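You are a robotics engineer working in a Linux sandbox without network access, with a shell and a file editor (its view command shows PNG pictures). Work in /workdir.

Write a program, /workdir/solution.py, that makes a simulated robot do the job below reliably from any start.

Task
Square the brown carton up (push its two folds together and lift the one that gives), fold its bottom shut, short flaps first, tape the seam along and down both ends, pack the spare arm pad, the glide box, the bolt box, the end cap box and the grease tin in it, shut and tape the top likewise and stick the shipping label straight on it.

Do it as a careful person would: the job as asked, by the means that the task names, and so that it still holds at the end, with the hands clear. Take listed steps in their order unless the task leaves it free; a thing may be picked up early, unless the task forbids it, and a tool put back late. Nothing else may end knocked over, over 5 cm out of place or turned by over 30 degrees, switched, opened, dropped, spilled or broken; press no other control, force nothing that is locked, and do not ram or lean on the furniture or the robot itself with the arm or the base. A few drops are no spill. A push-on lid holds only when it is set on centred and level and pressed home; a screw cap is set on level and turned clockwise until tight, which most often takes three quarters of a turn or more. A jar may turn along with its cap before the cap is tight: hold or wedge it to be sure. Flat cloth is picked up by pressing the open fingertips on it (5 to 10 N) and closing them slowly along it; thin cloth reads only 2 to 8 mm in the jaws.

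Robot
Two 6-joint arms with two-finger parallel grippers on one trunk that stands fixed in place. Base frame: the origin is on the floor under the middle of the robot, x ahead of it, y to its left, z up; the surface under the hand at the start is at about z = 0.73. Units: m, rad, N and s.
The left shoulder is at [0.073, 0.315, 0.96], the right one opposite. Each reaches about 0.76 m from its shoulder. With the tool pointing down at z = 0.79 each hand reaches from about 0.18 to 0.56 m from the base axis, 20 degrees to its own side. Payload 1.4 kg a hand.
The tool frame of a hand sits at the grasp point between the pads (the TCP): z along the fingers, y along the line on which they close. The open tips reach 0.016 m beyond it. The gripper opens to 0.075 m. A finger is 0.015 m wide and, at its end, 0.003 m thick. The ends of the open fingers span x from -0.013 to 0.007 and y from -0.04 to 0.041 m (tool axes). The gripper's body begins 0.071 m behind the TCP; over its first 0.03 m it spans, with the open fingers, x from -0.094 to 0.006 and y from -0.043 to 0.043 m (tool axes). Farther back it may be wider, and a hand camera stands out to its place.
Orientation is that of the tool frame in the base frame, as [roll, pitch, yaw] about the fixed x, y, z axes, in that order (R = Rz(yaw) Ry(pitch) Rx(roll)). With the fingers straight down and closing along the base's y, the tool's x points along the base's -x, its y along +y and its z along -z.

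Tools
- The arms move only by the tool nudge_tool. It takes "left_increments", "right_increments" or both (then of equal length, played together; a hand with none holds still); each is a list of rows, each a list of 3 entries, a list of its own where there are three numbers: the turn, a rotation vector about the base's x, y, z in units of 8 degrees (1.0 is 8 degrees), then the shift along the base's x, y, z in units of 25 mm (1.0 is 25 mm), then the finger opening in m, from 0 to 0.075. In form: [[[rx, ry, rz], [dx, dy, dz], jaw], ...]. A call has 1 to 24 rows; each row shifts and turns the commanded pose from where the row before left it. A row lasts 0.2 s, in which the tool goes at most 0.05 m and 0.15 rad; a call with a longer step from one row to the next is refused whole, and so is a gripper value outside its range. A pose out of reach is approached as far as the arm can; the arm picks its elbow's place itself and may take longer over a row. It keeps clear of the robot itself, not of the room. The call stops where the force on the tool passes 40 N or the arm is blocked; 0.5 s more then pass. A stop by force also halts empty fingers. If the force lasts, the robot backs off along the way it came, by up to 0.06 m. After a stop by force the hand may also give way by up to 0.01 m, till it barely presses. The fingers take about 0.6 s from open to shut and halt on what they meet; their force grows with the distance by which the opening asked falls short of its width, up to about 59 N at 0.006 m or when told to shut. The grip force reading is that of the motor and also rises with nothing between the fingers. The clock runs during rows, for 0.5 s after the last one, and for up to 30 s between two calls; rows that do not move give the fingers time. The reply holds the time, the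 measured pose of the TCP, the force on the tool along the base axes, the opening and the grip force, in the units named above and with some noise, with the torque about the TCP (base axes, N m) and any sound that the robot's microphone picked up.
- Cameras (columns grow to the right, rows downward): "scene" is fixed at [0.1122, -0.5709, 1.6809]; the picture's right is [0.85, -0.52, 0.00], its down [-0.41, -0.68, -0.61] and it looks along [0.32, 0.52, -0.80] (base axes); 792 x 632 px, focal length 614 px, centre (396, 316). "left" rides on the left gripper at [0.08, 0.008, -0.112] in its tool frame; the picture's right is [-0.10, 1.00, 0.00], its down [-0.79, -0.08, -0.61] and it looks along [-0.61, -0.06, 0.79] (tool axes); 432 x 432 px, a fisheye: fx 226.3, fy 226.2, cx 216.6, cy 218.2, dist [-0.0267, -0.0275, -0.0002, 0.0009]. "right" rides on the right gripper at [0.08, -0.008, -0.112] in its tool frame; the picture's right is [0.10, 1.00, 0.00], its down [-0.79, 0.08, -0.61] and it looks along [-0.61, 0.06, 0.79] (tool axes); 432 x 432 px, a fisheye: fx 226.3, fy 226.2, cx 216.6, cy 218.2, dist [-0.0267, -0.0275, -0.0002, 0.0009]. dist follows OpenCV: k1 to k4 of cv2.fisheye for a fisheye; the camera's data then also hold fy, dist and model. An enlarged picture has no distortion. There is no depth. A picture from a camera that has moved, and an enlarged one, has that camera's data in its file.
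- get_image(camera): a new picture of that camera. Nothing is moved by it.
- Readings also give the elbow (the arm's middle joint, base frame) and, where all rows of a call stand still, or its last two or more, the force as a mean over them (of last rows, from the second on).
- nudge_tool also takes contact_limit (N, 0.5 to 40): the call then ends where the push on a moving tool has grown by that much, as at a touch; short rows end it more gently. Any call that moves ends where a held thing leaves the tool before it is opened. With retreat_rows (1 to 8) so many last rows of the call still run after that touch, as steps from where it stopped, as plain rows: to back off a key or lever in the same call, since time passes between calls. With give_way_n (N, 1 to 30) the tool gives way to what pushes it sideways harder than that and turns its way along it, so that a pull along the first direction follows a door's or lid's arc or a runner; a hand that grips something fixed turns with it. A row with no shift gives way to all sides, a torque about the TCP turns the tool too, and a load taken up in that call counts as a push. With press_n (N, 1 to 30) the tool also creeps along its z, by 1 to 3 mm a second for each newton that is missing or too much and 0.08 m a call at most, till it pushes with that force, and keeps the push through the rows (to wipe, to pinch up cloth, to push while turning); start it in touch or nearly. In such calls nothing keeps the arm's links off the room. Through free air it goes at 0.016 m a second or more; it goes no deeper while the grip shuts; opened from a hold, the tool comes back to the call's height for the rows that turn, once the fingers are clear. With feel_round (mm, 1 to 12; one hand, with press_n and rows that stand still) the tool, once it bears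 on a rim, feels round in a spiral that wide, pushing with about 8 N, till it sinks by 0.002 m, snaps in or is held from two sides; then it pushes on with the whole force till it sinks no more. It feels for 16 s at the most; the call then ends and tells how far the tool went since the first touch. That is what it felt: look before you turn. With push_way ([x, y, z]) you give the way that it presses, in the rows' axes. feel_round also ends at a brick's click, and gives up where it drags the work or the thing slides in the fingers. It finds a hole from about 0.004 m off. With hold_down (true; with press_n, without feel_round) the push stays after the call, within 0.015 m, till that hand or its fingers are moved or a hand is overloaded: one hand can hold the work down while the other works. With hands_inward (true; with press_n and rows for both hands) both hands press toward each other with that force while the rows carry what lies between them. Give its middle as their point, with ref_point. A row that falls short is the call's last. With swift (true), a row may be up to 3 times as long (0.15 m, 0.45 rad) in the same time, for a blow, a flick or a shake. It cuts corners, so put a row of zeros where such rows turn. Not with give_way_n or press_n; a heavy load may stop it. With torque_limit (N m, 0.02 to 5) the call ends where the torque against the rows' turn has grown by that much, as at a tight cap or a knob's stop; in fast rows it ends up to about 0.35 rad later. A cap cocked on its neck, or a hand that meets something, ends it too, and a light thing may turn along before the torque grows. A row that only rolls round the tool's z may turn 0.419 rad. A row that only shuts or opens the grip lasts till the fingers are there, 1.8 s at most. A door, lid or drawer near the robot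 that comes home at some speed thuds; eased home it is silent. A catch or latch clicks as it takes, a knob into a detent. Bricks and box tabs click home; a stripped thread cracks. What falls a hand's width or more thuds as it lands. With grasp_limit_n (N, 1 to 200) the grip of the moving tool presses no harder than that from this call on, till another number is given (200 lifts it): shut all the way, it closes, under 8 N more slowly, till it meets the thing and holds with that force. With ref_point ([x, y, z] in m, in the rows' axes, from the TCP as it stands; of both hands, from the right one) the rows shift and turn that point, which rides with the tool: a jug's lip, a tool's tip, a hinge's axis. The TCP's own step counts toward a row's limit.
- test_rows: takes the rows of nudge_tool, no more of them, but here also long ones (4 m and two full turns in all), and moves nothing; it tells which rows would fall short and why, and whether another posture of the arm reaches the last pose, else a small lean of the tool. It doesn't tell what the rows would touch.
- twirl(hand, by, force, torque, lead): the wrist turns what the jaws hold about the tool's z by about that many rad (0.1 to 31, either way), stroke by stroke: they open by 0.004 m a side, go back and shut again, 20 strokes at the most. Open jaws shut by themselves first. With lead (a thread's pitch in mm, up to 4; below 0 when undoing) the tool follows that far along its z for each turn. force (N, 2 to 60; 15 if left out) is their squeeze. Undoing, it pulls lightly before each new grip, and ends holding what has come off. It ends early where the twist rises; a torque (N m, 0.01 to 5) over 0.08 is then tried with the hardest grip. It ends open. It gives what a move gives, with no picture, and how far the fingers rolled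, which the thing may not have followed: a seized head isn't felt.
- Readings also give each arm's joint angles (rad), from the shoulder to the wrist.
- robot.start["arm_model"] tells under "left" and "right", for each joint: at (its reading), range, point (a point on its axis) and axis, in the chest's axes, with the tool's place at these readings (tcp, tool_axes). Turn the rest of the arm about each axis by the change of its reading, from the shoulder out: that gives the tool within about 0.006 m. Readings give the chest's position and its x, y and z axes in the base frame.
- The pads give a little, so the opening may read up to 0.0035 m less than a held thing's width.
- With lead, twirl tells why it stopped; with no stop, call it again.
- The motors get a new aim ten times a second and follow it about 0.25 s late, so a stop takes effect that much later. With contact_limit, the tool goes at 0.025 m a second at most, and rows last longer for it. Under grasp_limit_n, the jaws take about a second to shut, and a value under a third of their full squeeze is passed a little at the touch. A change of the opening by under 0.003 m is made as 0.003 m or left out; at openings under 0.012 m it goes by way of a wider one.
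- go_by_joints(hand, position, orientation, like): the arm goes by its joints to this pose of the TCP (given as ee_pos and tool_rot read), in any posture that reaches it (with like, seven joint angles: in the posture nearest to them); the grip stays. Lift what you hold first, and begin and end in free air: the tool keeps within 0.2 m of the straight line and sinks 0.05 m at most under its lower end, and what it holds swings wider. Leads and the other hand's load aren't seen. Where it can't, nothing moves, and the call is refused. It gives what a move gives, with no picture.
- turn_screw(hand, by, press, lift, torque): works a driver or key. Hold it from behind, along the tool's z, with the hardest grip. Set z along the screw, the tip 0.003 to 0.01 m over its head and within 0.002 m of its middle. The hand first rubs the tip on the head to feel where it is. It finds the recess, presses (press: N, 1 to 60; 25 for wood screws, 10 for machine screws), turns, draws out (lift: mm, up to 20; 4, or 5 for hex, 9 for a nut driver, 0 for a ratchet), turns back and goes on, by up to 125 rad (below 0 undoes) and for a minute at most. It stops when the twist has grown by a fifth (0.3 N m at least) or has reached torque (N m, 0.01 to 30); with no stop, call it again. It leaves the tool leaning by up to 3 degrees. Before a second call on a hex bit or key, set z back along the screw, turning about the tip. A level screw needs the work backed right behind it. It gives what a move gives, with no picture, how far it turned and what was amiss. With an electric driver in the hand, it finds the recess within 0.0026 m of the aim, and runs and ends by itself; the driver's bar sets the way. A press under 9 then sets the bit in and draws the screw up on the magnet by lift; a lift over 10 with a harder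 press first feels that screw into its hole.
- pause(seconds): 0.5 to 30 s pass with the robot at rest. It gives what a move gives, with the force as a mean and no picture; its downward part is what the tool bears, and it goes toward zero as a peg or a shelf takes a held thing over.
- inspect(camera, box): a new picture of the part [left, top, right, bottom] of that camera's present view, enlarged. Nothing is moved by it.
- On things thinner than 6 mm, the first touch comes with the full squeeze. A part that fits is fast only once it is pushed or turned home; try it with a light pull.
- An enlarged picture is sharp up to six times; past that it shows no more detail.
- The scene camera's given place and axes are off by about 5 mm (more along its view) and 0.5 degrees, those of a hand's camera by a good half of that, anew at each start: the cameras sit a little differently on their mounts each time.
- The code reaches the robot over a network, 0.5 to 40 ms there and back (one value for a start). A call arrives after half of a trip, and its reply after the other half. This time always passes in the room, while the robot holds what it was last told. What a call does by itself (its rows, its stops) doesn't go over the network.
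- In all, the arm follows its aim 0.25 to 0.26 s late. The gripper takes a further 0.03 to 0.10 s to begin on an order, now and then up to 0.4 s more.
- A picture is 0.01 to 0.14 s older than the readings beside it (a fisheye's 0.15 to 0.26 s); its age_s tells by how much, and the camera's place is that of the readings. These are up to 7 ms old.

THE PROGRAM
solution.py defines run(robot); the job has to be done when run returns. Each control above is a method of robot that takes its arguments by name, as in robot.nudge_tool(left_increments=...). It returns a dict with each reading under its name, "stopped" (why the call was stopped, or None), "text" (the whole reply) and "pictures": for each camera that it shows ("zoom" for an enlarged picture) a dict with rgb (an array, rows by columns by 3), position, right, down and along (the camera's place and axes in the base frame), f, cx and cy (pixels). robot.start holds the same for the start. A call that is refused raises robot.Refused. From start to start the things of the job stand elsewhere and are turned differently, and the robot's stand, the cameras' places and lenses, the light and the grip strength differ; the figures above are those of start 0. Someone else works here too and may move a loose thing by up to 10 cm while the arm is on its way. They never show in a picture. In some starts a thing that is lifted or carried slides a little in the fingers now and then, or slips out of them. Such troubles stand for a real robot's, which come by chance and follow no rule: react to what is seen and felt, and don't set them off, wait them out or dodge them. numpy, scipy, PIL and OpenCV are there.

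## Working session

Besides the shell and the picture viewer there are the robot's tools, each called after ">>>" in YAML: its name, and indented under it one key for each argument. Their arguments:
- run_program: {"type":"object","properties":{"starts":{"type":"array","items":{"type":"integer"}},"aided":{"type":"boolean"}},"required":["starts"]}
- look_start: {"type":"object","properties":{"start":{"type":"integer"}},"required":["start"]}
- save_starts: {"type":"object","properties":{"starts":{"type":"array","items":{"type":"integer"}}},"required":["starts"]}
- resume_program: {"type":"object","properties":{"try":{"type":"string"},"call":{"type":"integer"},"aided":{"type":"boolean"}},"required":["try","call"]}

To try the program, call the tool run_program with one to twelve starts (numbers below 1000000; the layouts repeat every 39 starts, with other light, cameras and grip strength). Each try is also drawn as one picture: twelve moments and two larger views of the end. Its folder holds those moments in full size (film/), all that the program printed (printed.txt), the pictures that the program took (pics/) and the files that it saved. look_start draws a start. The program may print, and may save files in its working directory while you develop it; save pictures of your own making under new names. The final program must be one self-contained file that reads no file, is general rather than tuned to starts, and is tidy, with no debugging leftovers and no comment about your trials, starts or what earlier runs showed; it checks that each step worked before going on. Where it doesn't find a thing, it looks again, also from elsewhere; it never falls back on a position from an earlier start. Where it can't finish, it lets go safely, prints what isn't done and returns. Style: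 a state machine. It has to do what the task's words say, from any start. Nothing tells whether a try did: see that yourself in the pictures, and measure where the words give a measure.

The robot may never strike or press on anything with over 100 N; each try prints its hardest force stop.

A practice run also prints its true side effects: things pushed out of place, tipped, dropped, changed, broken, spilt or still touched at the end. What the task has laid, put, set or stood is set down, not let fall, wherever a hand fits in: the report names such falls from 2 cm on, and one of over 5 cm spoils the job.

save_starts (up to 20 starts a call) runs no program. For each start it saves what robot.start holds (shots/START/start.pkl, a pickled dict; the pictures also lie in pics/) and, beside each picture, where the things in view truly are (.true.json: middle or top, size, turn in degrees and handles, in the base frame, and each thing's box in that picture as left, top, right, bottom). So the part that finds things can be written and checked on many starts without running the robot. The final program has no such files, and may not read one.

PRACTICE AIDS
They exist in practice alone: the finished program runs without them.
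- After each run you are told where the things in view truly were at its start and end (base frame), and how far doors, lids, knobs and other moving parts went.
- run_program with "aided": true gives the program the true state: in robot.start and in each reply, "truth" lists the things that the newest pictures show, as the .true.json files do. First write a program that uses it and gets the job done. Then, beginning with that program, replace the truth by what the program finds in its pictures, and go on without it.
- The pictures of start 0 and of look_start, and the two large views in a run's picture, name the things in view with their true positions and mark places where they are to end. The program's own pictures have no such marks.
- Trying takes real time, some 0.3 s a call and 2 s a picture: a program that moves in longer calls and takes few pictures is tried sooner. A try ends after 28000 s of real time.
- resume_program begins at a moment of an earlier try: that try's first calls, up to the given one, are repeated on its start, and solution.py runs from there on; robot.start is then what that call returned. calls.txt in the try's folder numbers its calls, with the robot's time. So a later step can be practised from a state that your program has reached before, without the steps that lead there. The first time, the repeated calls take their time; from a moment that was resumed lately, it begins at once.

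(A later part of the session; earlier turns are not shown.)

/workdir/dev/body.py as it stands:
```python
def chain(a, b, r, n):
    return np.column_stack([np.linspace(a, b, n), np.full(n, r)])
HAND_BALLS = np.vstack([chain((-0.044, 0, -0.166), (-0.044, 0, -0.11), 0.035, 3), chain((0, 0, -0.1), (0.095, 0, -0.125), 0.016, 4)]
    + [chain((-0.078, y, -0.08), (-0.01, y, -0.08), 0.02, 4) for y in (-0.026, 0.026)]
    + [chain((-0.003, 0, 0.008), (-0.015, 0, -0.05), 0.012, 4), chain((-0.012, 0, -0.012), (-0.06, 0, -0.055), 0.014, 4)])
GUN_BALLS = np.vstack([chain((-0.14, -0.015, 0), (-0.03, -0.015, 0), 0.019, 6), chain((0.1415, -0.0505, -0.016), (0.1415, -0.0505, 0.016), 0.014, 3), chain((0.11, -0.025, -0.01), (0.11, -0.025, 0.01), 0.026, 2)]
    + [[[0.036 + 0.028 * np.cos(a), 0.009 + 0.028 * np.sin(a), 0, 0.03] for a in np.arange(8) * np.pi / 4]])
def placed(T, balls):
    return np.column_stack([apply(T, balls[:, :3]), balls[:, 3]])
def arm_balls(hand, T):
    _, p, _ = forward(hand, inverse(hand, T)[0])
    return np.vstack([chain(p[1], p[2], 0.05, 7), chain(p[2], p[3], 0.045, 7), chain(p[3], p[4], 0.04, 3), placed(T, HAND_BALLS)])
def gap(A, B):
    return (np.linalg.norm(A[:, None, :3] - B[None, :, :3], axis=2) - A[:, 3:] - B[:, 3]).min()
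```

>>> run_program:
  starts: [5]

```text
start 5: the program ran to its end; ended at 3 s after 11 calls; force stops 0; side effects: none; picture: runs/063_start5/film.png
truly, at the start (base frame, m): brown carton middle [0.44, 0.025, 0.732], turned -90.0 degrees; spare arm pad middle [0.52, 0.318, 0.754], turned 90.0 degrees; brown carton inside top [0.395, 0.025, 0.818], turned -90.0 degrees; glide box middle [0.73, 0.278, 0.761], turned 90.0 degrees; bolt box middle [0.635, 0.273, 0.757], turned 90.0 degrees; end cap box middle [0.73, 0.373, 0.759], turned 180.0 degrees; grease tin middle [0.625, 0.368, 0.757], turned 90.0 degrees; shipping label middle [0.535, -0.515, 0.817], turned -90.0 degrees; brown carton back bottom flap middle [0.346, -0.145, 0.742], turned to 0.0 degrees (shut 90.0, open 0.0); brown carton front bottom flap middle [0.346, 0.025, 0.732], turned to 0.0 degrees (shut 90.0, open 0.0); brown carton back wall middle [0.44, -0.145, 0.742], turned to 178.0 degrees (shut 90.0, open 0.0); brown carton left bottom flap middle [0.35, 0.06, 0.739], turned to 0.0 degrees (shut 90.0, open 0.0); brown carton left wall middle [0.44, 0.06, 0.739], turned to 2.0 degrees (shut 90.0, open 0.0); brown carton back top flap middle [0.534, -0.145, 0.742], turned to 0.0 degrees (shut 90.0, open 0.0); brown carton front top flap middle [0.534, 0.025, 0.732], turned to 0.0 degrees (shut 90.0, open 0.0); brown carton left top flap middle [0.53, 0.06, 0.739], turned to 0.0 degrees (shut 90.0, open 0.0)
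truly, at the end (base frame, m): brown carton middle [0.44, 0.025, 0.732], turned -90.0 degrees; spare arm pad middle [0.52, 0.318, 0.754], turned 90.0 degrees; brown carton inside top [0.395, 0.025, 0.818], turned -90.0 degrees; glide box middle [0.73, 0.278, 0.761], turned 90.0 degrees; bolt box middle [0.635, 0.273, 0.757], turned 90.0 degrees; end cap box middle [0.73, 0.373, 0.759], turned 180.0 degrees; grease tin middle [0.625, 0.368, 0.757], turned 90.0 degrees; shipping label middle [0.535, -0.515, 0.817], turned -90.0 degrees; red tape gun middle [0.513, -0.36, 0.771], turned 0.0 degrees; packing board middle [0.52, -0.445, 0.736], turned -90.0 degrees; teal work t-shirt middle [0.477, 0.622, 0.774], its own corners (two of the hem, then the upper outer ends) [[0.383, 0.614, 0.734], [0.488, 0.642, 0.732], [0.397, 0.494, 0.742], [0.408, 0.682, 0.731]], the middle of its top edge [0.588, 0.59, 0.734], 12% lying open; label feeder middle [0.561, -0.515, 0.779], turned -90.0 degrees; brown carton right bottom flap middle [0.35, -0.18, 0.735], turned to -0.0 degrees (shut 90.0, open 0.0); brown carton back bottom flap middle [0.346, -0.145, 0.742], turned to 0.0 degrees (shut 90.0, open 0.0); brown carton back wall middle [0.44, -0.145, 0.742], turned to 178.0 degrees (shut 90.0, open 0.0); order board middle [0.615, 0.318, 0.736], turned 90.0 degrees
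truly, parts that move: brown carton back bottom flap turns from 90 (shut) to 0 (open) degrees: 0 at the start, 0 to 0 on the way, 0 at the end; brown carton front bottom flap turns from 90 (shut) to 0 (open) degrees: 0 at the start, 0 to 0 on the way, 0 at the end; brown carton back wall turns from 90 (shut) to 0 (open) degrees: 178 at the start, 178 to 178 on the way, 178 at the end; brown carton left bottom flap turns from 90 (shut) to 0 (open) degrees: 0 at the start, 0 to 0 on the way, 0 at the end; brown carton left wall turns from 90 (shut) to 0 (open) degrees: 2 at the start, 2 to 2 on the way, 2 at the end; brown carton back top flap turns from 90 (shut) to 0 (open) degrees: 0 at the start, 0 to 0 on the way, 0 at the end; brown carton front top flap turns from 90 (shut) to 0 (open) degrees: 0 at the start, 0 to 0 on the way, 0 at the end; brown carton left top flap turns from 90 (shut) to 0 (open) degrees: 0 at the start, 0 to 0 on the way, 0 at the end
```

```bash
cd /workdir; dev/l '' 300
```

```text
## 063_start5
1 0.46 -0.04 49 25 right hand would fall short: row 8, 9, 10, 11, 12, 13 (row 8: the arm would meet the robot's body; short by 0.005 m and 0.0 rad; no clear posture reaches the last pose from here)
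1    model [266, 50, 40, 31, 23, 15, 7, 0, -7, -14, -20, -28, -38]
1 0.46 -0.04 49 32 right hand would fall short: row 11, 12, 13 (row 11: the arm would meet the robot's body; short by 0.004 m and 0.0 rad; no clear posture reaches the last pose from here; it does with the tool turned by [-0.332, 0.384, -0.122] rad about the base axes)
1    model [266, 67, 60, 54, 48, 42, 34, 27, 20, 13, 7, 0, -9]
1 0.44 0 56 25 right hand would fall short: row 8, 9, 10, 11, 12, 13 (row 8: the arm would meet the robot's body; short by 0.006 m and 0.0 rad; no clear posture reaches the last pose from here)
1    model [259, 35, 26, 18, 11, 5, -3, -13, -23, -33, -36, -44, -44]
1 0.44 0 56 32 right hand would fall short: row 11, 12, 13 (row 11: the arm would meet the robot's body; short by 0.01 m and 0.0 rad; no clear posture reaches the last pose from here)
1    model [259, 52, 44, 36, 28, 21, 16, 11, 1, -8, -18, -23, -26]
1 0.44 0.04 62 25 right hand would fall short: row 8, 9, 10, 11, 12, 13 (row 8: the arm would meet the robot's body; short by 0.008 m and 0.0 rad; no clear posture reaches the last pose from here)
1    model [268, 34, 25, 17, 9, 3, -3, -13, -23, -33, -43, -44, -44]
1 0.44 0.04 62 32 right hand would fall short: row 11, 12, 13 (row 11: the arm would meet the robot's body; short by 0.01 m and 0.0 rad; no clear posture reaches the last pose from here)
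1    model [268, 52, 43, 35, 27, 20, 15, 11, 1, -8, -18, -28, -35]
1 0.06 right hand would fall short: row 13, 14, 15, 16, 17, 18 (row 13: the arm would meet the robot's body; short by 0.007 m and 0.0 rad; no clear posture reaches the last pose from here)
1 0.11 right hand would fall short: row 13, 14, 15, 16, 17, 18 (row 13: the arm would meet the robot's body; short by 0.007 m and 0.0 rad; no clear posture reaches the last pose from here)
1 0.13 right hand would fall short: row 13, 14, 15, 16, 17, 18 (row 13: the arm would meet the robot's body; short by 0.005 m and 0.0 rad; no clear posture reaches the last pose from here; it does with the t
1 0.15 every row is in reach
```

```bash
cd /workdir; ls; ls src dev; wc -l src/*.py dev/job2.py dev/e16.py; cat dev/build.py
```

```text
dev
pics
runs
shots
solution.py
src
start0
view
dev:
body.py
build.py
cams.pkl
carton.py
common.py
d1.py
dry.py
e1.py
e10.py
e11.py
e12.py
e13.py
e14.py
e15.py
e16.py
e17.py
e2.py
e3.py
e4.py
e5.py
e6.py
e7.py
e8.py
e9.py
eye0.py
f1.py
fit1.py
fit2.py
gun.py
job0.py
job1.py
job2.py
kin.py
l
lab.py
layouts.py
mk.py
montage.py
ov.py
rig0.py
s1.py
s2.py
s3.py
scan1.py
scan10.py
scan11.py
scan2.py
scan3.py
scan4.py
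scan5.py
scan6.py
scan7.py
scan8.py
scan9.py
spy.py
t1.py
t10.py
t11.py
t12.py
t2.py
t3.py
t4.py
t5.py
t6.py
t7.py
t8.py
t9.py
truth.py
v
x_probe.py

src:
arms.py
body.py
eyes.py
geometry.py
job.py
poses.py
shapes.py
vision.py
  229 src/arms.py
   51 src/body.py
  157 src/eyes.py
  118 src/geometry.py
  151 src/job.py
  100 src/poses.py
  104 src/shapes.py
  262 src/vision.py
  287 dev/job2.py
   18 dev/e16.py
 1477 total
"""build.py final | build.py [stop=STATE] [resume=RUN:STATE] [NAME=python] [extra=file]"""
import sys,glob,pickle,base64,os
R='/workdir/'; args=dict(a.split('=',1) for a in sys.argv[1:] if '=' in a)
src=''.join(open(R+'src/%s.py'%f).read() for f in('head','geometry','shapes','body','vision','arms','eyes','poses','job') if os.path.exists(R+'src/%s.py'%f))
if 'final' in sys.argv: src=''.join(l for l in src.splitlines(True) if not l.rstrip().endswith('# dev'))
else:
    src+=open(R+'dev/common.py').read()+open(R+'dev/spy.py').read()+'STOP=%r\nSTATE=None\n'%args.pop('stop',None)
    if 'resume' in args:
        run,name=args.pop('resume').split(':'); run=glob.glob(R+'runs/%s*'%run)[0]; st=pickle.load(open(run+'/marks.pkl','rb'))[name]
        src+='STATE=pickle.loads(base64.b64decode(%r))\n'%base64.b64encode(pickle.dumps(st)); print('resume',os.path.basename(run),'call',st['n'])
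    if 'extra' in args: src+=open(args.pop('extra')).read()
    src+=''.join('%s=%s\n'%kv for kv in args.items())
compile(src,'solution.py','exec'); open(R+'solution.py','w').write(src)
```

```bash
cd /workdir; cat src/geometry.py src/shapes.py src/body.py
```

```text
from collections import namedtuple

import numpy as np
import cv2
from scipy.spatial.transform import Rotation

HANDS = ('left', 'right')
SIDE = {'left': 1, 'right': -1}
X, Y, Z = np.eye(3)
DEG = np.pi / 180
SHOULDER = {'left': np.array([0.06, 0.3, 0.96]), 'right': np.array([0.06, -0.3, 0.96])}
SHOULDER_OUT, UPPER_ARM, FOREARM, FOREARM_BEND = 0.02, 0.264, 0.2522, 0.2402
WRIST_LINK, HAND_LENGTH, FINGER_OFFSET, TIP = 0.074, 0.1662, 0.044, 0.016
JOINT_LOW = np.array([-2.5, -1.536, 0.035, -1.536, -1.536, -2.059])
JOINT_HIGH = np.array([2.5, 2.059, 3.054, 1.536, 1.536, 2.059])


def vec(*a):
    return np.array(a, float)


def unit(v):
    return np.asarray(v, float) / np.linalg.norm(v)


def rot(v):
    return cv2.Rodrigues(np.asarray(v, float))[0]


def rotvec(R):
    return Rotation.from_matrix(R).as_rotvec()


def frame(R, p):
    T = np.eye(4)
    T[:3, :3], T[:3, 3] = R, p
    return T


def shift(*v):
    return frame(np.eye(3), vec(*v).ravel())


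def turn(v, about=(0, 0, 0)):
    R = rot(v)
    return frame(R, np.asarray(about) - R @ about)


def inv(T):
    return frame(T[:3, :3].T, -T[:3, :3].T @ T[:3, 3])


def apply(T, P):
    return np.asarray(P, float) @ T[:3, :3].T + T[:3, 3]


def tool(p, z, x):
    """Tool frame at p with the fingers along z and the camera side toward x."""
    z = unit(z)
    x = unit(x - np.dot(x, z) * z)
    return frame(np.column_stack([x, np.cross(z, x), z]), p)


def blend(A, B, s):
    return frame(rot(s * rotvec(B[:3, :3] @ A[:3, :3].T)) @ A[:3, :3], A[:3, 3] + s * (B[:3, 3] - A[:3, 3]))


def forward(hand, q):
    """Tool frame, and a point and an axis for each joint."""
    e, n = vec(np.cos(q[0]), np.sin(q[0]), 0), vec(-np.sin(q[0]), np.cos(q[0]), 0)
    way = lambda a: np.sin(a) * e + np.cos(a) * Z
    shoulder = SHOULDER[hand] + SHOULDER_OUT * e
    elbow = shoulder + UPPER_ARM * way(q[1])
    wrist = elbow + FOREARM * way(q[1] + q[2] - FOREARM_BEND)
    d, m = way(q[1] + q[2] + q[3]), way(q[1] + q[2] + q[3] + np.pi / 2)
    knuckle = wrist + WRIST_LINK * d
    z = np.cos(q[4]) * d + np.sin(q[4]) * n
    y = np.cos(q[4]) * n - np.sin(q[4]) * d
    x, y = np.cos(q[5]) * m + np.sin(q[5]) * y, np.cos(q[5]) * y - np.sin(q[5]) * m
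    T = frame(np.column_stack([x, y, z]), knuckle + HAND_LENGTH * z + FINGER_OFFSET * x)
    return T, np.array([SHOULDER[hand], shoulder, elbow, wrist, knuckle, knuckle]), np.array([Z, n, n, n, -m, z])


def inverse(hand, T):
    """Joint angles for a tool frame, and their margin to the nearest limit (below 0: out of reach)."""
    x, z = T[:3, 0], T[:3, 2]
    k = T[:3, 3] - HAND_LENGTH * z - FINGER_OFFSET * x - SHOULDER[hand]
    pan = np.arctan2(k[1], k[0])
    e, n = vec(np.cos(pan), np.sin(pan), 0), vec(-np.sin(pan), np.cos(pan), 0)
    side = np.arcsin(np.clip(z @ n, -1, 1))
    pitch = (np.arctan2(z @ e, z[2]) + 1.0) % (2 * np.pi) - 1.0
    d, m = np.sin(pitch) * e + np.cos(pitch) * Z, np.cos(pitch) * e - np.sin(pitch) * Z
    roll = np.arctan2(x @ (np.cos(side) * n - np.sin(side) * d), x @ m)
    r, h = k @ e - SHOULDER_OUT - WRIST_LINK * np.sin(pitch), k[2] - WRIST_LINK * np.cos(pitch)
    c = (r * r + h * h - UPPER_ARM ** 2 - FOREARM ** 2) / (2 * UPPER_ARM * FOREARM)
    bend = np.arccos(np.clip(c, -1, 1))
    lift = np.arctan2(r, h) - np.arctan2(FOREARM * np.sin(bend), UPPER_ARM + FOREARM * np.cos(bend))
    q = vec(pan, lift, bend + FOREARM_BEND, pitch - lift - bend - FOREARM_BEND, side, roll)
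    return q, min((q - JOINT_LOW).min(), (JOINT_HIGH - q).min(), 2.5 * (0.985 - c))


def read_pose(reply, hand):
    return frame(Rotation.from_euler('xyz', reply[hand + '_tool_rot']).as_matrix(), reply[hand + '_ee_pos'])


def pieces_between(A, B, length, angle):
    """In how many pieces the way between two poses must be cut to keep each within a length and an angle."""
    longest = max(np.linalg.norm((B - A)[:3, 3]) / length, np.linalg.norm(rotvec(B[:3, :3] @ A[:3, :3].T)) / angle)
    return max(1, int(np.ceil(longest - 1e-6)))


def poke(p, z, x=-X):
    """Tool frame with the fingertips at p."""
    return tool(np.asarray(p) - TIP * unit(z), z, x)


def raised(pose, height):
    return shift(0, 0, height) @ pose


# ---------------------------------------------------------------- the things, as boxes and discs

TABLE, BOARD = 0.73, 0.012
LENGTH, WIDTH, CARD, FLAP, SLOT = 0.24, 0.17, 0.004, 0.086, 0.007
CREASES = (0.051, 0.047)
ROLLER, ROLLER_RADIUS = vec(0.1415, -0.0505, 0.002), 0.012
GREY, BROWN, WOOD, AMBER, RED, BLUE, GREEN, BLACK, WHITE = range(9)
LYING, ON_FLAPS, ON_BOTTOM = range(3)

Part = namedtuple('Part', 'pose half colour disc')


def box(pose, size, colour):
    return Part(pose, np.asarray(size, float) / 2, colour, False)


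def disc(pose, diameter, height, colour):
    return Part(pose, vec(diameter, diameter, height) / 2, colour, True)


def placed(pose, parts):
    return [part._replace(pose=pose @ part.pose) for part in parts]


def level(x, y, yaw, z=TABLE):
    return frame(rot(yaw * Z), (x, y, z))


def heading(pose):
    return np.arctan2(pose[1, 0], pose[0, 0])


def slid(pose, x):
    """A pose shifted by x[:2] on the table and turned by x[2] about its own upright."""
    return shift(x[0], x[1], 0) @ turn(x[2] * Z, pose[:3, 3]) @ pose


# Each thing's frame lies under it, on what it stands on; the gun's lies in its middle, with x toward its nose.
SHAPES = {
    'order board': [box(shift(0, 0, BOARD / 2), (0.34, 0.2, BOARD), WOOD)],
    'packing board': [box(shift(0, 0, BOARD / 2), (0.34, 0.28, BOARD), WOOD)],
    'spare arm pad': [box(shift(0, 0, 0.012), (0.158, 0.047, 0.023), BLACK)],
    'glide box': [box(shift(0, 0, 0.019), (0.075, 0.05, 0.038), BLUE)],
    'bolt box': [box(shift(0, 0, 0.015), (0.06, 0.04, 0.03), RED)],
    'end cap box': [box(shift(0, 0, 0.017), (0.055, 0.04, 0.034), AMBER)],
    'grease tin': [disc(shift(0, 0, 0.015), 0.052, 0.03, GREEN)],
    'feeder': [box(shift(0, 0, 0.037), (0.106, 0.119, 0.074), BLACK)],
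    'label': [box(np.eye(4), (0.114, 0.076, 0.001), WHITE)],
    'gun': [disc(shift(0.036, 0.0095, 0.002), 0.107, 0.047, AMBER), disc(shift(0.036, 0.0095, 0.006), 0.072, 0.04, RED),
            box(shift(-0.089, -0.016, 0.001), (0.125, 0.02, 0.027), RED), disc(shift(ROLLER), 0.024, 0.047, AMBER),
            disc(shift(ROLLER + 0.001 * Z), 0.022, 0.05, BLACK),
            box(shift(0.1137, 0.0007, 0.002) @ turn(-49.6 * DEG * Z), (0.114, 0.001, 0.047), AMBER)],
}
GUN_HEIGHT, LABEL_ON_FEEDER = 0.029, shift(-0.031, 0, 0.075)


def wall_frames(opening):
    """The frames of the front, left, back and right wall: x along the tube, y along the wall, z inward.

    They are given from the tube's middle, with y toward the left wall and z toward the back wall."""
    rise = WIDTH * vec(0, -np.cos(opening), np.sin(opening))
    corners = np.array([-LENGTH * Y - rise, LENGTH * Y - rise, LENGTH * Y + rise, -LENGTH * Y + rise]) / 2
    frames = []
    for a, b in zip(corners, np.roll(corners, -1, 0)):
        along = unit(b - a)
        inward = vec(0, -along[2], along[1])
        frames.append(frame(np.column_stack([X, along, inward]), (a + b) / 2 - inward * CARD / 2))
    return frames


class Carton(namedtuple('Carton', 'place stance opening flaps')):
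    """The carton. Its place lies on the table, under the front wall when it lies and else under its middle, with y
    along the long walls. The flaps' angles are those of the end that faces the robot or faces up."""

    def middle(self):
        if self.stance == LYING:
            return self.place @ shift(0, 0, CARD / 2) @ inv(wall_frames(self.opening)[0])
        height = CREASES[0] + (FLAP if self.stance == ON_FLAPS else CARD)
        return self.place @ shift(0, 0, height) @ turn(np.pi / 2 * Y)

    def parts(self):
        parts, far_end = [], np.pi / 2 if self.stance == ON_BOTTOM else 0.0
        for i, wall in enumerate(wall_frames(self.opening)):
            span, crease = (LENGTH, WIDTH)[i % 2], CREASES[i % 2]
            parts.append(box(wall, (2 * crease, span, CARD), BROWN))
            for end, angle in ((-1, self.flaps[i]), (1, far_end)):
                hinge = wall @ shift(end * crease, 0, CARD / 2) @ turn(-end * angle * Y)
                parts.append(box(hinge @ shift(end * FLAP / 2, 0, -CARD / 2), (FLAP, span - SLOT, CARD), BROWN))
        return placed(self.middle(), parts)


def clearance(balls, parts):
    """The least gap between any of the balls and any of the parts."""
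    if not parts:
        return 1.0
    poses, half = np.array([part.pose for part in parts]), np.array([part.half for part in parts])
    local = np.einsum('pji,pbj->pbi', poses[:, :3, :3], balls[:, :3] - poses[:, None, :3, 3])
    beyond = np.abs(local) - half[:, None]
    discs = np.array([part.disc for part in parts])
    beyond[discs, :, 0] = np.hypot(local[discs, :, 0], local[discs, :, 1]) - half[discs, :1]
    beyond[discs, :, 1] = -1
    return (np.linalg.norm(np.maximum(beyond, 0), axis=2) + np.minimum(beyond.max(2), 0) - balls[:, 3]).min()


# ---------------------------------------------------------------- the robot's own shape

# Cuts through a finger: height along the tool's z, its far edge along x, its thickness.
FINGER = np.array([[0.016, -0.008, 0.003], [0.0, -0.014, 0.008], [-0.02, -0.034, 0.014], [-0.04, -0.056, 0.022],
                   [-0.055, -0.09, 0.028], [-0.07, -0.094, 0.028]])
FINGER_EDGE = 0.006
UPPER_BALLS, ARM_BALLS = 6, 16


def chain(a, b, radius, count):
    """Balls (x, y, z, radius) in a row."""
    return np.column_stack([np.linspace(a, b, count), np.full(count, radius)])


def moved(pose, balls):
    return np.column_stack([apply(pose, balls[:, :3]), balls[:, 3]])


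PALM = np.vstack([chain((-0.044, 0, -0.166), (-0.044, 0, -0.11), 0.035, 3),
                  chain((0, 0, -0.1), (0.07, 0, -0.118), 0.012, 4), [[0.092, 0, -0.124, 0.022]]]
                 + [chain((-0.078, y, -0.08), (-0.01, y, -0.08), 0.02, 4) for y in (-0.026, 0.026)])
FINGER_BALLS = np.vstack([chain((-0.002, 0, 0.008), (-0.01, 0, -0.05), 0.01, 5),
                          chain((-0.014, 0, -0.014), (-0.06, 0, -0.055), 0.012, 4)])


def ball_gap(some, others):
    return (np.linalg.norm(some[:, None, :3] - others[:, :3], axis=2) - some[:, 3:] - others[:, 3]).min()


def arm_balls(hand, q, jaw):
    """Balls that cover an arm from its shoulder to its fingertips."""
    T, p, _ = forward(hand, q)
    fingers = [FINGER_BALLS + [0, side * (jaw / 2 + 0.002), 0, 0] for side in (-1, 1)]
    return np.vstack([chain(p[1], p[2], 0.05, 6), chain(p[2], p[3], 0.045, 7), chain(p[3], p[4], 0.04, 3),
                      moved(T, np.vstack([PALM] + fingers))])


def hand_hulls(jaw, margin):
    """Convex pieces of a hand in the tool's frame, grown by a margin."""
    def cut(z, xs, ys):
        return [(x, y, z) for x in xs for y in ys]

    hulls = [cut(-0.056, (-0.09, 0.008), (-0.052, 0, 0.052)) + cut(-0.1, (-0.09, 0.008), (-0.052, 0, 0.052)),
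             cut(-0.09, (-0.07, -0.015), (-0.033, 0.033)) + cut(-0.17, (-0.07, -0.015), (-0.033, 0.033))]
    for side in (-1, 1):
        cuts = [cut(z + margin, (far - margin, FINGER_EDGE + margin),
                    side * (jaw / 2 + vec(-margin, thick + margin))) for z, far, thick in FINGER]
        hulls += [a + b for a, b in zip(cuts, cuts[1:])]
    return [np.array(hull) for hull in hulls]
```

```bash
cd /workdir; cat src/arms.py src/poses.py
```

```text
# ---------------------------------------------------------------- moving

STIFFNESS = vec(80, 80, 80, 9.6, 9.6, 9.6)
FRICTION = vec(0.006, 0.021, 0.0165, 0.017, 0.02, 0.014)
FIXED = [box(shift(-0.1, 0, 0.865), (0.45, 1.0, 0.05), GREY), box(shift(0.75, 0, TABLE - 0.05), (1.0, 3.0, 0.1), GREY)]
ROOM = 0.025


class Trouble(Exception):
    """A step didn't go as it should."""


class Arm:
    """One arm: how its readings stray from the truth, what it was last told, and what it bears."""

    def __init__(self, hand, reply):
        self.hand, self.side = hand, SIDE[hand]
        self.stray = np.zeros(9)
        self.jaw, self.held, self.point = 0.075, None, TIP * Z
        self.start_over(reply)

    def start_over(self, reply):
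        self.told = read_pose(reply, self.hand)
        self.goal = self.true_pose(inverse(self.hand, self.told)[0], self.stray)
        self.lead, self.bias, self.push = np.zeros(6), np.zeros(6), np.zeros(3)

    def true_pose(self, angles, stray):
        """Where the tool is when the joints read these angles; stray holds six joint offsets and a shift."""
        return shift(stray[6:]) @ forward(self.hand, angles + stray[:6])[0]

    def set_stray(self, stray):
        self.goal, self.stray = self.true_pose(self.angles(self.goal)[0], stray), stray

    def angles(self, pose):
        """The joint readings at which the tool truly has this pose, and their margin to the joints' ends."""
        true, margin = inverse(self.hand, shift(-self.stray[6:]) @ pose)
        angles = true - self.stray[:6]
        return angles, min(margin, (angles - JOINT_LOW).min(), (JOINT_HIGH - angles).min())

    def margin(self, poses):
        """The least margin to the joints' ends of a pose or a list of them."""
        return min(self.angles(pose)[1] for pose in np.reshape(poses, (-1, 4, 4)))

    def easiest(self, make, options, margin=0.1):
        """The first option for which make gives poses well within reach, or else the one nearest to that."""
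        return max(options, key=lambda option: min(self.margin(make(option)), margin))

    def balls(self, angles, jaw, loaded=True):
        balls = arm_balls(self.hand, angles + self.stray[:6], jaw) + np.r_[self.stray[6:], 0]
        if self.held and loaded:
            balls = np.vstack([balls, moved(self.true_pose(angles, self.stray) @ self.held.pose, self.held.balls)])
        return balls

    def sag(self, angles, push):
        """How far the soft joints give under a push and under the weight of what is held."""
        pose, points, axes = forward(self.hand, angles + self.stray[:6])
        torque = np.cross(axes, apply(pose, self.point) - points) @ push
        if self.held:
            torque += np.cross(axes, (pose @ self.held.pose)[:3, 3] - points) @ Z * self.held.weight
        return torque / STIFFNESS


class Arms:
    """Moves both arms in true coordinates, making up for their stray, friction and softness."""

    def __init__(self, robot):
        self.robot, self.reply = robot, robot.start
        self.arm = {hand: Arm(hand, robot.start) for hand in HANDS}
        self.heard = []

    def __getitem__(self, hand):
        return self.arm[hand]

    def call(self, name, **arguments):
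        try:
            self.reply = getattr(self.robot, name)(**arguments)
        except self.robot.Refused as refusal:
            raise Trouble(f'{name} was refused: {refusal}') from refusal
        self.heard.append(str(self.reply.get('heard') or ''))

    def read(self, hand):
        return inverse(hand, read_pose(self.reply, hand))[0]

    def pose(self, hand):
        return self[hand].true_pose(self.read(hand), self[hand].stray)

    def tip(self, hand):
        return apply(self.pose(hand), self[hand].point)

    def opening(self, hand):
        return self.reply[hand + '_opening']

    def force(self, hand):
        """The push of a hand at rest, reckoned from how far its joints lag their aim."""
        arm, angles = self[hand], self.read(hand)
        lag = inverse(hand, arm.told)[0] - angles - arm.lead * FRICTION - arm.sag(angles, np.zeros(3))
        give = np.column_stack([arm.sag(angles, way) - arm.sag(angles, 0 * way) for way in np.eye(3)])
        return np.linalg.lstsq(give / FRICTION[:, None], lag / FRICTION, rcond=None)[0]

    def play(self, paths, jaws=None, pushes=None, rest=2, **options):
        """Takes each hand through its poses, a row each; jaws and pushes are one value, or a list of one for each."""
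        count = max(map(len, paths.values()))
        aims = {hand: self.aims(self[hand], path, (jaws or {}).get(hand), (pushes or {}).get(hand), count, rest)
                for hand, path in paths.items()}
        rows = {hand: [] for hand in paths}
        for k in range(count + rest):
            pieces = max(pieces_between(self[hand].told, aims[hand][k][0], 0.049, 0.148) for hand in paths)
            for hand in paths:
                arm, (aim, jaw) = self[hand], aims[hand][k]
                spin = rotvec(aim[:3, :3] @ arm.told[:3, :3].T) / (8 * DEG * pieces)
                rows[hand] += [[spin.tolist(), ((aim - arm.told)[:3, 3] / (0.025 * pieces)).tolist(), jaw]] * pieces
                arm.told, arm.jaw = aim, jaw
        total = len(rows[hand])
        for part in np.array_split(np.arange(total), -(-total // 24)):
            self.call('nudge_tool', **{hand + '_increments': [rows[hand][k] for k in part] for hand in rows}, **options)
            if self.reply['stopped']:
                for hand in paths:
                    self[hand].start_over(self.reply)
                raise Trouble(self.reply['stopped'])

    @staticmethod
    def aims(arm, path, jaw, push, count, rest):
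        """What the arm must be told, row by row, so that it follows a path with a push."""
        jaws = np.atleast_1d(arm.jaw if jaw is None else jaw)
        pushes = np.atleast_2d(arm.push if push is None else push)
        if len(pushes) == 1:
            pushes = np.linspace(arm.push, pushes[0], min(count, 4) + 1)[1:]
        last, aims = arm.angles(arm.goal)[0], []
        for k in range(count + rest):
            arm.goal, arm.push = path[min(k, len(path) - 1)], pushes[min(k, len(pushes) - 1)]
            angles = arm.angles(arm.goal)[0]
            arm.lead, last = np.clip(arm.lead + (angles - last) / 0.004, -1, 1), angles
            aim = angles + arm.lead * FRICTION + arm.bias + arm.sag(angles, arm.push)
            aim = np.clip(aim, JOINT_LOW + 0.004 + [0, 0, 0.36, 0, 0, 0], JOINT_HIGH - 0.004)
            aims.append((forward(arm.hand, aim)[0], float(jaws[min(k, len(jaws) - 1)])))
        return aims

    def move(self, goals, step=0.03, **rest):
        """Takes each hand straight to a pose, or through a list of them, keeping pace with the other hand."""
        ways = {hand: [self[hand].goal] + (goal if isinstance(goal, list) else [goal]) for hand, goal in goals.items()}
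        paths = {hand: [] for hand in ways}
        for k in range(1, max(map(len, ways.values()))):
            legs = {hand: (way[min(k - 1, len(way) - 1)], way[min(k, len(way) - 1)]) for hand, way in ways.items()}
            count = max(pieces_between(a, b, step, 0.12) for a, b in legs.values())
            for hand, (a, b) in legs.items():
                paths[hand] += [blend(a, b, (i + 1) / count) for i in range(count)]
        self.play(paths, **rest)

    def stay(self, rows=1, jaws=None, pushes=None, **options):
        """Changes the jaws or the pushes where the hands stand."""
        self.play({hand: [self[hand].goal] * rows for hand in {**(jaws or {}), **(pushes or {})}}, jaws, pushes, **options)

    def wait(self, seconds):
        self.call('pause', seconds=seconds)

    def settle(self, *hands):
        """Takes out what friction has left of the way, in free air."""
        for _ in range(2):
            paths = {}
            for hand in hands:
                arm = self[hand]
                error = arm.angles(arm.goal)[0] - self.read(hand)
                off = np.abs(error) > 0.005
                if off.any():
                    arm.bias = np.clip(arm.bias + off * error * np.where(error * arm.lead > 0, 1, 0.7), -0.04, 0.04)
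                    arm.lead = np.where(off, np.sign(error), arm.lead)
                    paths[hand] = [arm.goal]
            if paths:
                self.play(paths)

    def anchor(self, hand):
        """Makes the arm's command known again after a stop, by naming the present pose outright."""
        arm, reply = self[hand], self.reply
        self.call('go_by_joints', hand=hand, position=reply[hand + '_ee_pos'], orientation=reply[hand + '_tool_rot'],
                  like=reply[hand + '_joint angles'])
        arm.start_over(reply)

    def gaps(self, angles, jaws, obstacles):
        """The room that each arm has from its surroundings and from itself, and that between the two."""
        balls = [self[hand].balls(angles[i], jaws[i]) for i, hand in enumerate(HANDS)]
        own = [min(clearance(b[UPPER_BALLS:], obstacles + FIXED), ball_gap(b[:UPPER_BALLS], b[ARM_BALLS:]))
               for b in balls]
        return vec(*own, ball_gap(*balls))

    def route(self, start, end, jaws, obstacles):
        """The shortest row of postures found that takes both arms from start to end with room to spare."""
        ends = [(angles, self.gaps(angles, jaws, obstacles)) for angles in (start, end)]
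        moving = np.abs(end - start).max(1, keepdims=True) > 0

        def roomy(angles):
            need = np.min([gaps + 0.04 * np.abs(angles - at).max() * np.r_[moving[:, 0], 1] for at, gaps in ends], 0)
            return (self.gaps(angles, jaws, obstacles) > np.minimum(need, ROOM) - 0.004).all()

        def free(way):
            return all(map(roomy, way[1:-1])) and all(
                roomy(angles) for a, b in zip(way, way[1:]) for angles in np.linspace(a, b, int(np.abs(b - a).max() / 0.06) + 2))

        chance, ways = np.random.default_rng(0), [[start, end]]
        for k in range(1200):
            shares = np.sort(chance.random((1 + k % 2, 2, 1)), 0)
            swerve = chance.normal(size=(1 + k % 2, 2, 6)) * chance.uniform(0.1, 0.6) * moving
            between = np.clip(start + shares * (end - start) + swerve, JOINT_LOW + [0.1, 0.1, 0.6, 0.1, 0.1, 0.1], JOINT_HIGH - 0.1)
            ways.append([start, *np.where(moving, between, start), end])
        for way in sorted(ways, key=lambda way: np.linalg.norm(np.diff(way, axis=0) * [1, 1, 1, 0.7, 0.7, 0.4], axis=(1, 2)).sum()):
            if free(way):
                return way
        raise Trouble('no free way for the arms')

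    def travel(self, goals, obstacles, jaws=None):
        """Takes the hands through free air to poses, round whatever is in the way."""
        for hand, goal in goals.items():
            if self[hand].angles(goal)[1] < -0.05:
                raise Trouble(f'out of reach for the {hand} hand')
        start = np.array([self[hand].angles(self[hand].goal)[0] for hand in HANDS])
        end = np.array([self[hand].angles(goals.get(hand, self[hand].goal))[0] for hand in HANDS])
        widths = [max(self[hand].jaw, (jaws or {}).get(hand, 0)) for hand in HANDS]
        way = self.route(start, end, widths, obstacles)
        paths = {hand: [] for hand in goals}
        for a, b in zip(way, way[1:]):
            fine = {hand: [self[hand].true_pose(angles[HANDS.index(hand)], self[hand].stray) for angles in np.linspace(a, b, 9)]
                    for hand in goals}
            count = max(pieces_between(p, q, 0.04 / 8, 0.135 / 8) for poses in fine.values() for p, q in zip(poses, poses[1:]))
            for hand in goals:
                self[hand].bias = np.zeros(6)
                paths[hand] += [self[hand].true_pose(angles[HANDS.index(hand)], self[hand].stray)
                                for angles in np.linspace(a, b, count + 1)[1:]]
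        self.play(paths, jaws)


# ---------------------------------------------------------------- where the hands go

LEFT_FOLD, RIGHT_FOLD = LENGTH / 2, -LENGTH / 2 - WIDTH
LID, END, CRADLE_JAW = CREASES[0] + CARD, LENGTH / 2 + CARD, 0.06
CARRYING_GRIP = tool((-0.075, -0.015, -0.004), (np.tan(10 * DEG), 0, -1), -X)
TAPING_GRIP = tool((-0.075, -0.015, -0.004), (np.tan(12 * DEG), 0, -1), X)
GUN_BALLS = np.vstack([chain((-0.14, -0.015, 0), (-0.03, -0.015, 0), 0.019, 6),
                       chain(ROLLER - 0.016 * Z, ROLLER + 0.016 * Z, 0.014, 3), [[0.11, -0.025, 0, 0.028]],
                       [(0.036 + 0.03 * np.cos(a), 0.0095 + 0.03 * np.sin(a), 0, 0.028) for a in np.arange(8) * np.pi / 4]])
# Views for matching arms and cameras: the fingertips from the carton's middle, forward lean, inward tilt, roll.
SURVEY = (((-0.03, 0.17, 0.045), 10, 30, 0), ((0.0, 0.13, 0.12), 20, 40, 85), ((0.0, 0.26, 0.16), 10, -15, -70),
          ((-0.06, 0.14, 0.17), 55, 10, 20), ((-0.02, 0.33, 0.15), 10, 0, 10))


def slanted(hand, place, point, lean, tilt, camera=-X):
    """Fingertips at a point of a place, pointing down, ahead by lean and toward the other hand by tilt (degrees)."""
    return place @ poke(point, (np.tan(lean * DEG), -SIDE[hand] * np.tan(tilt * DEG), -1), camera)


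def park(hand):
    return slanted(hand, np.eye(4), (0.335, SIDE[hand] * 0.42, 0.985), 14, 6)


def survey_pose(hand, middle, view, more):
    (x, y, z), lean, tilt, roll = view
    pose = slanted(hand, level(min(middle[0], 0.44), middle[1], 0), (x, SIDE[hand] * y, z), lean + more, tilt)
    return pose @ turn(SIDE[hand] * roll * DEG * Z)


def right_fold(opening):
    """How far the right fold goes left and up as the lying carton opens (degrees)."""
    a = opening * DEG
    return WIDTH * vec(0, np.cos(FLAT) - np.cos(a), np.sin(a) - np.sin(FLAT)) - CARD * np.sin(a) * Y


def cradle(place, opening, lean, out=0.0):
    """The right hand's open jaws over the lying carton's upper right corner."""
    tilt = np.interp(opening, (40, 90), (25, 32))
    sin, cos = np.sin(tilt * DEG), np.cos(tilt * DEG)
    sunk = np.interp(opening, (60, 90), (1, 0)) * CRADLE_JAW * sin * sin / cos
    corner = vec(0, RIGHT_FOLD, 0.014) + right_fold(opening)
    return slanted('right', place, corner + (0, CRADLE_JAW / 2 * cos + sunk - out, -CRADLE_JAW / 2 * sin), lean, tilt)


def on_back_wall(place, opening, lean, height=0.0):
    """The left fingertips on top of the lying carton."""
    a = opening * DEG
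    return slanted('left', place, (0, -0.03 - WIDTH * np.cos(a), CARD + (CARD + WIDTH) * np.sin(a) + height), lean, 15)


def pinch(hand, middle, opening, slope, depth):
    """Jaws round the edge of a short flap of the open tube, sloping down to the front wall by so many degrees."""
    wall = middle @ wall_frames(opening)[2 - SIDE[hand]]
    way = vec(np.cos(slope * DEG), -SIDE[hand] * np.sin(slope * DEG), 0)
    return wall @ poke((depth - CREASES[1] - FLAP, 0, 0), way, -SIDE[hand] * Y)


def on_flap(angle, reach, half, crease, off):
    """How far from the standing carton's middle, and how high over it, fingertips are that touch a flap."""
    sin, cos = np.sin(angle * DEG), np.cos(angle * DEG)
    return half - reach * sin + off * cos, crease + reach * cos + off * sin


def on_short_flap(hand, centre, angle, lean, reach=None, off=0.007):
    y, z = on_flap(angle, reach or np.interp(angle, (0, 60, 140), (0.068, 0.062, 0.054)), LENGTH / 2, CREASES[1], off)
    return slanted(hand, centre, (-0.015, SIDE[hand] * y, z), lean, np.interp(angle, (90, 140), (25, 5)))


def on_long_flap(hand, centre, angle, reach, lean, off=0.007):
    """The left hand works the back flap and the right hand the front one."""
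    x, z = on_flap(angle, reach, WIDTH / 2, CREASES[0], off)
    if hand == 'left':
        return slanted(hand, centre, (x, 0.06, z), lean, 45, Y)
    return slanted(hand, centre, (-x, 0.06, z), 35 + lean / 2, 30)


def on_both_flaps(centre, angle):
    """The left hand's pose and opening for holding both long flaps down."""
    x, z = on_flap(angle, 0.064, WIDTH / 2, CREASES[0], 0.007)
    return slanted('left', centre, (0, 0.06, z), 0, 45, Y), min(0.075, 2 * x - 0.003)


def brace(centre, height):
    """The left fingertips on the shut carton, beside the gun's way."""
    return slanted('left', centre, (0.06, 0.08, LID + height), -35, 55, Y)


def rolling(centre, y, z, pitch):
    """The gun with its roller at a point over the seam, trailing its nose, which points down by so many degrees."""
    return centre @ shift(0, y, z) @ turn(-np.pi / 2 * Z) @ turn(pitch * DEG * Y) @ turn(np.pi / 2 * X) @ shift(-ROLLER)


def on_long_wall(hand, place, height, out=0.0):
    """Shut fingertips against the middle of a long wall of the standing carton."""
    swing, roll = dict(left=(45, 20), right=(20, 60))[hand]
    side, sin, cos = SIDE[hand], np.sin(50 * DEG), np.cos(50 * DEG)
    way = vec(-side * cos, -side * sin * np.sin(swing * DEG), -sin * np.cos(swing * DEG))
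    return place @ poke((side * (WIDTH / 2 + 0.009 + out), 0, height), way, -place[0, :3]) @ turn(roll * DEG * Z)
```

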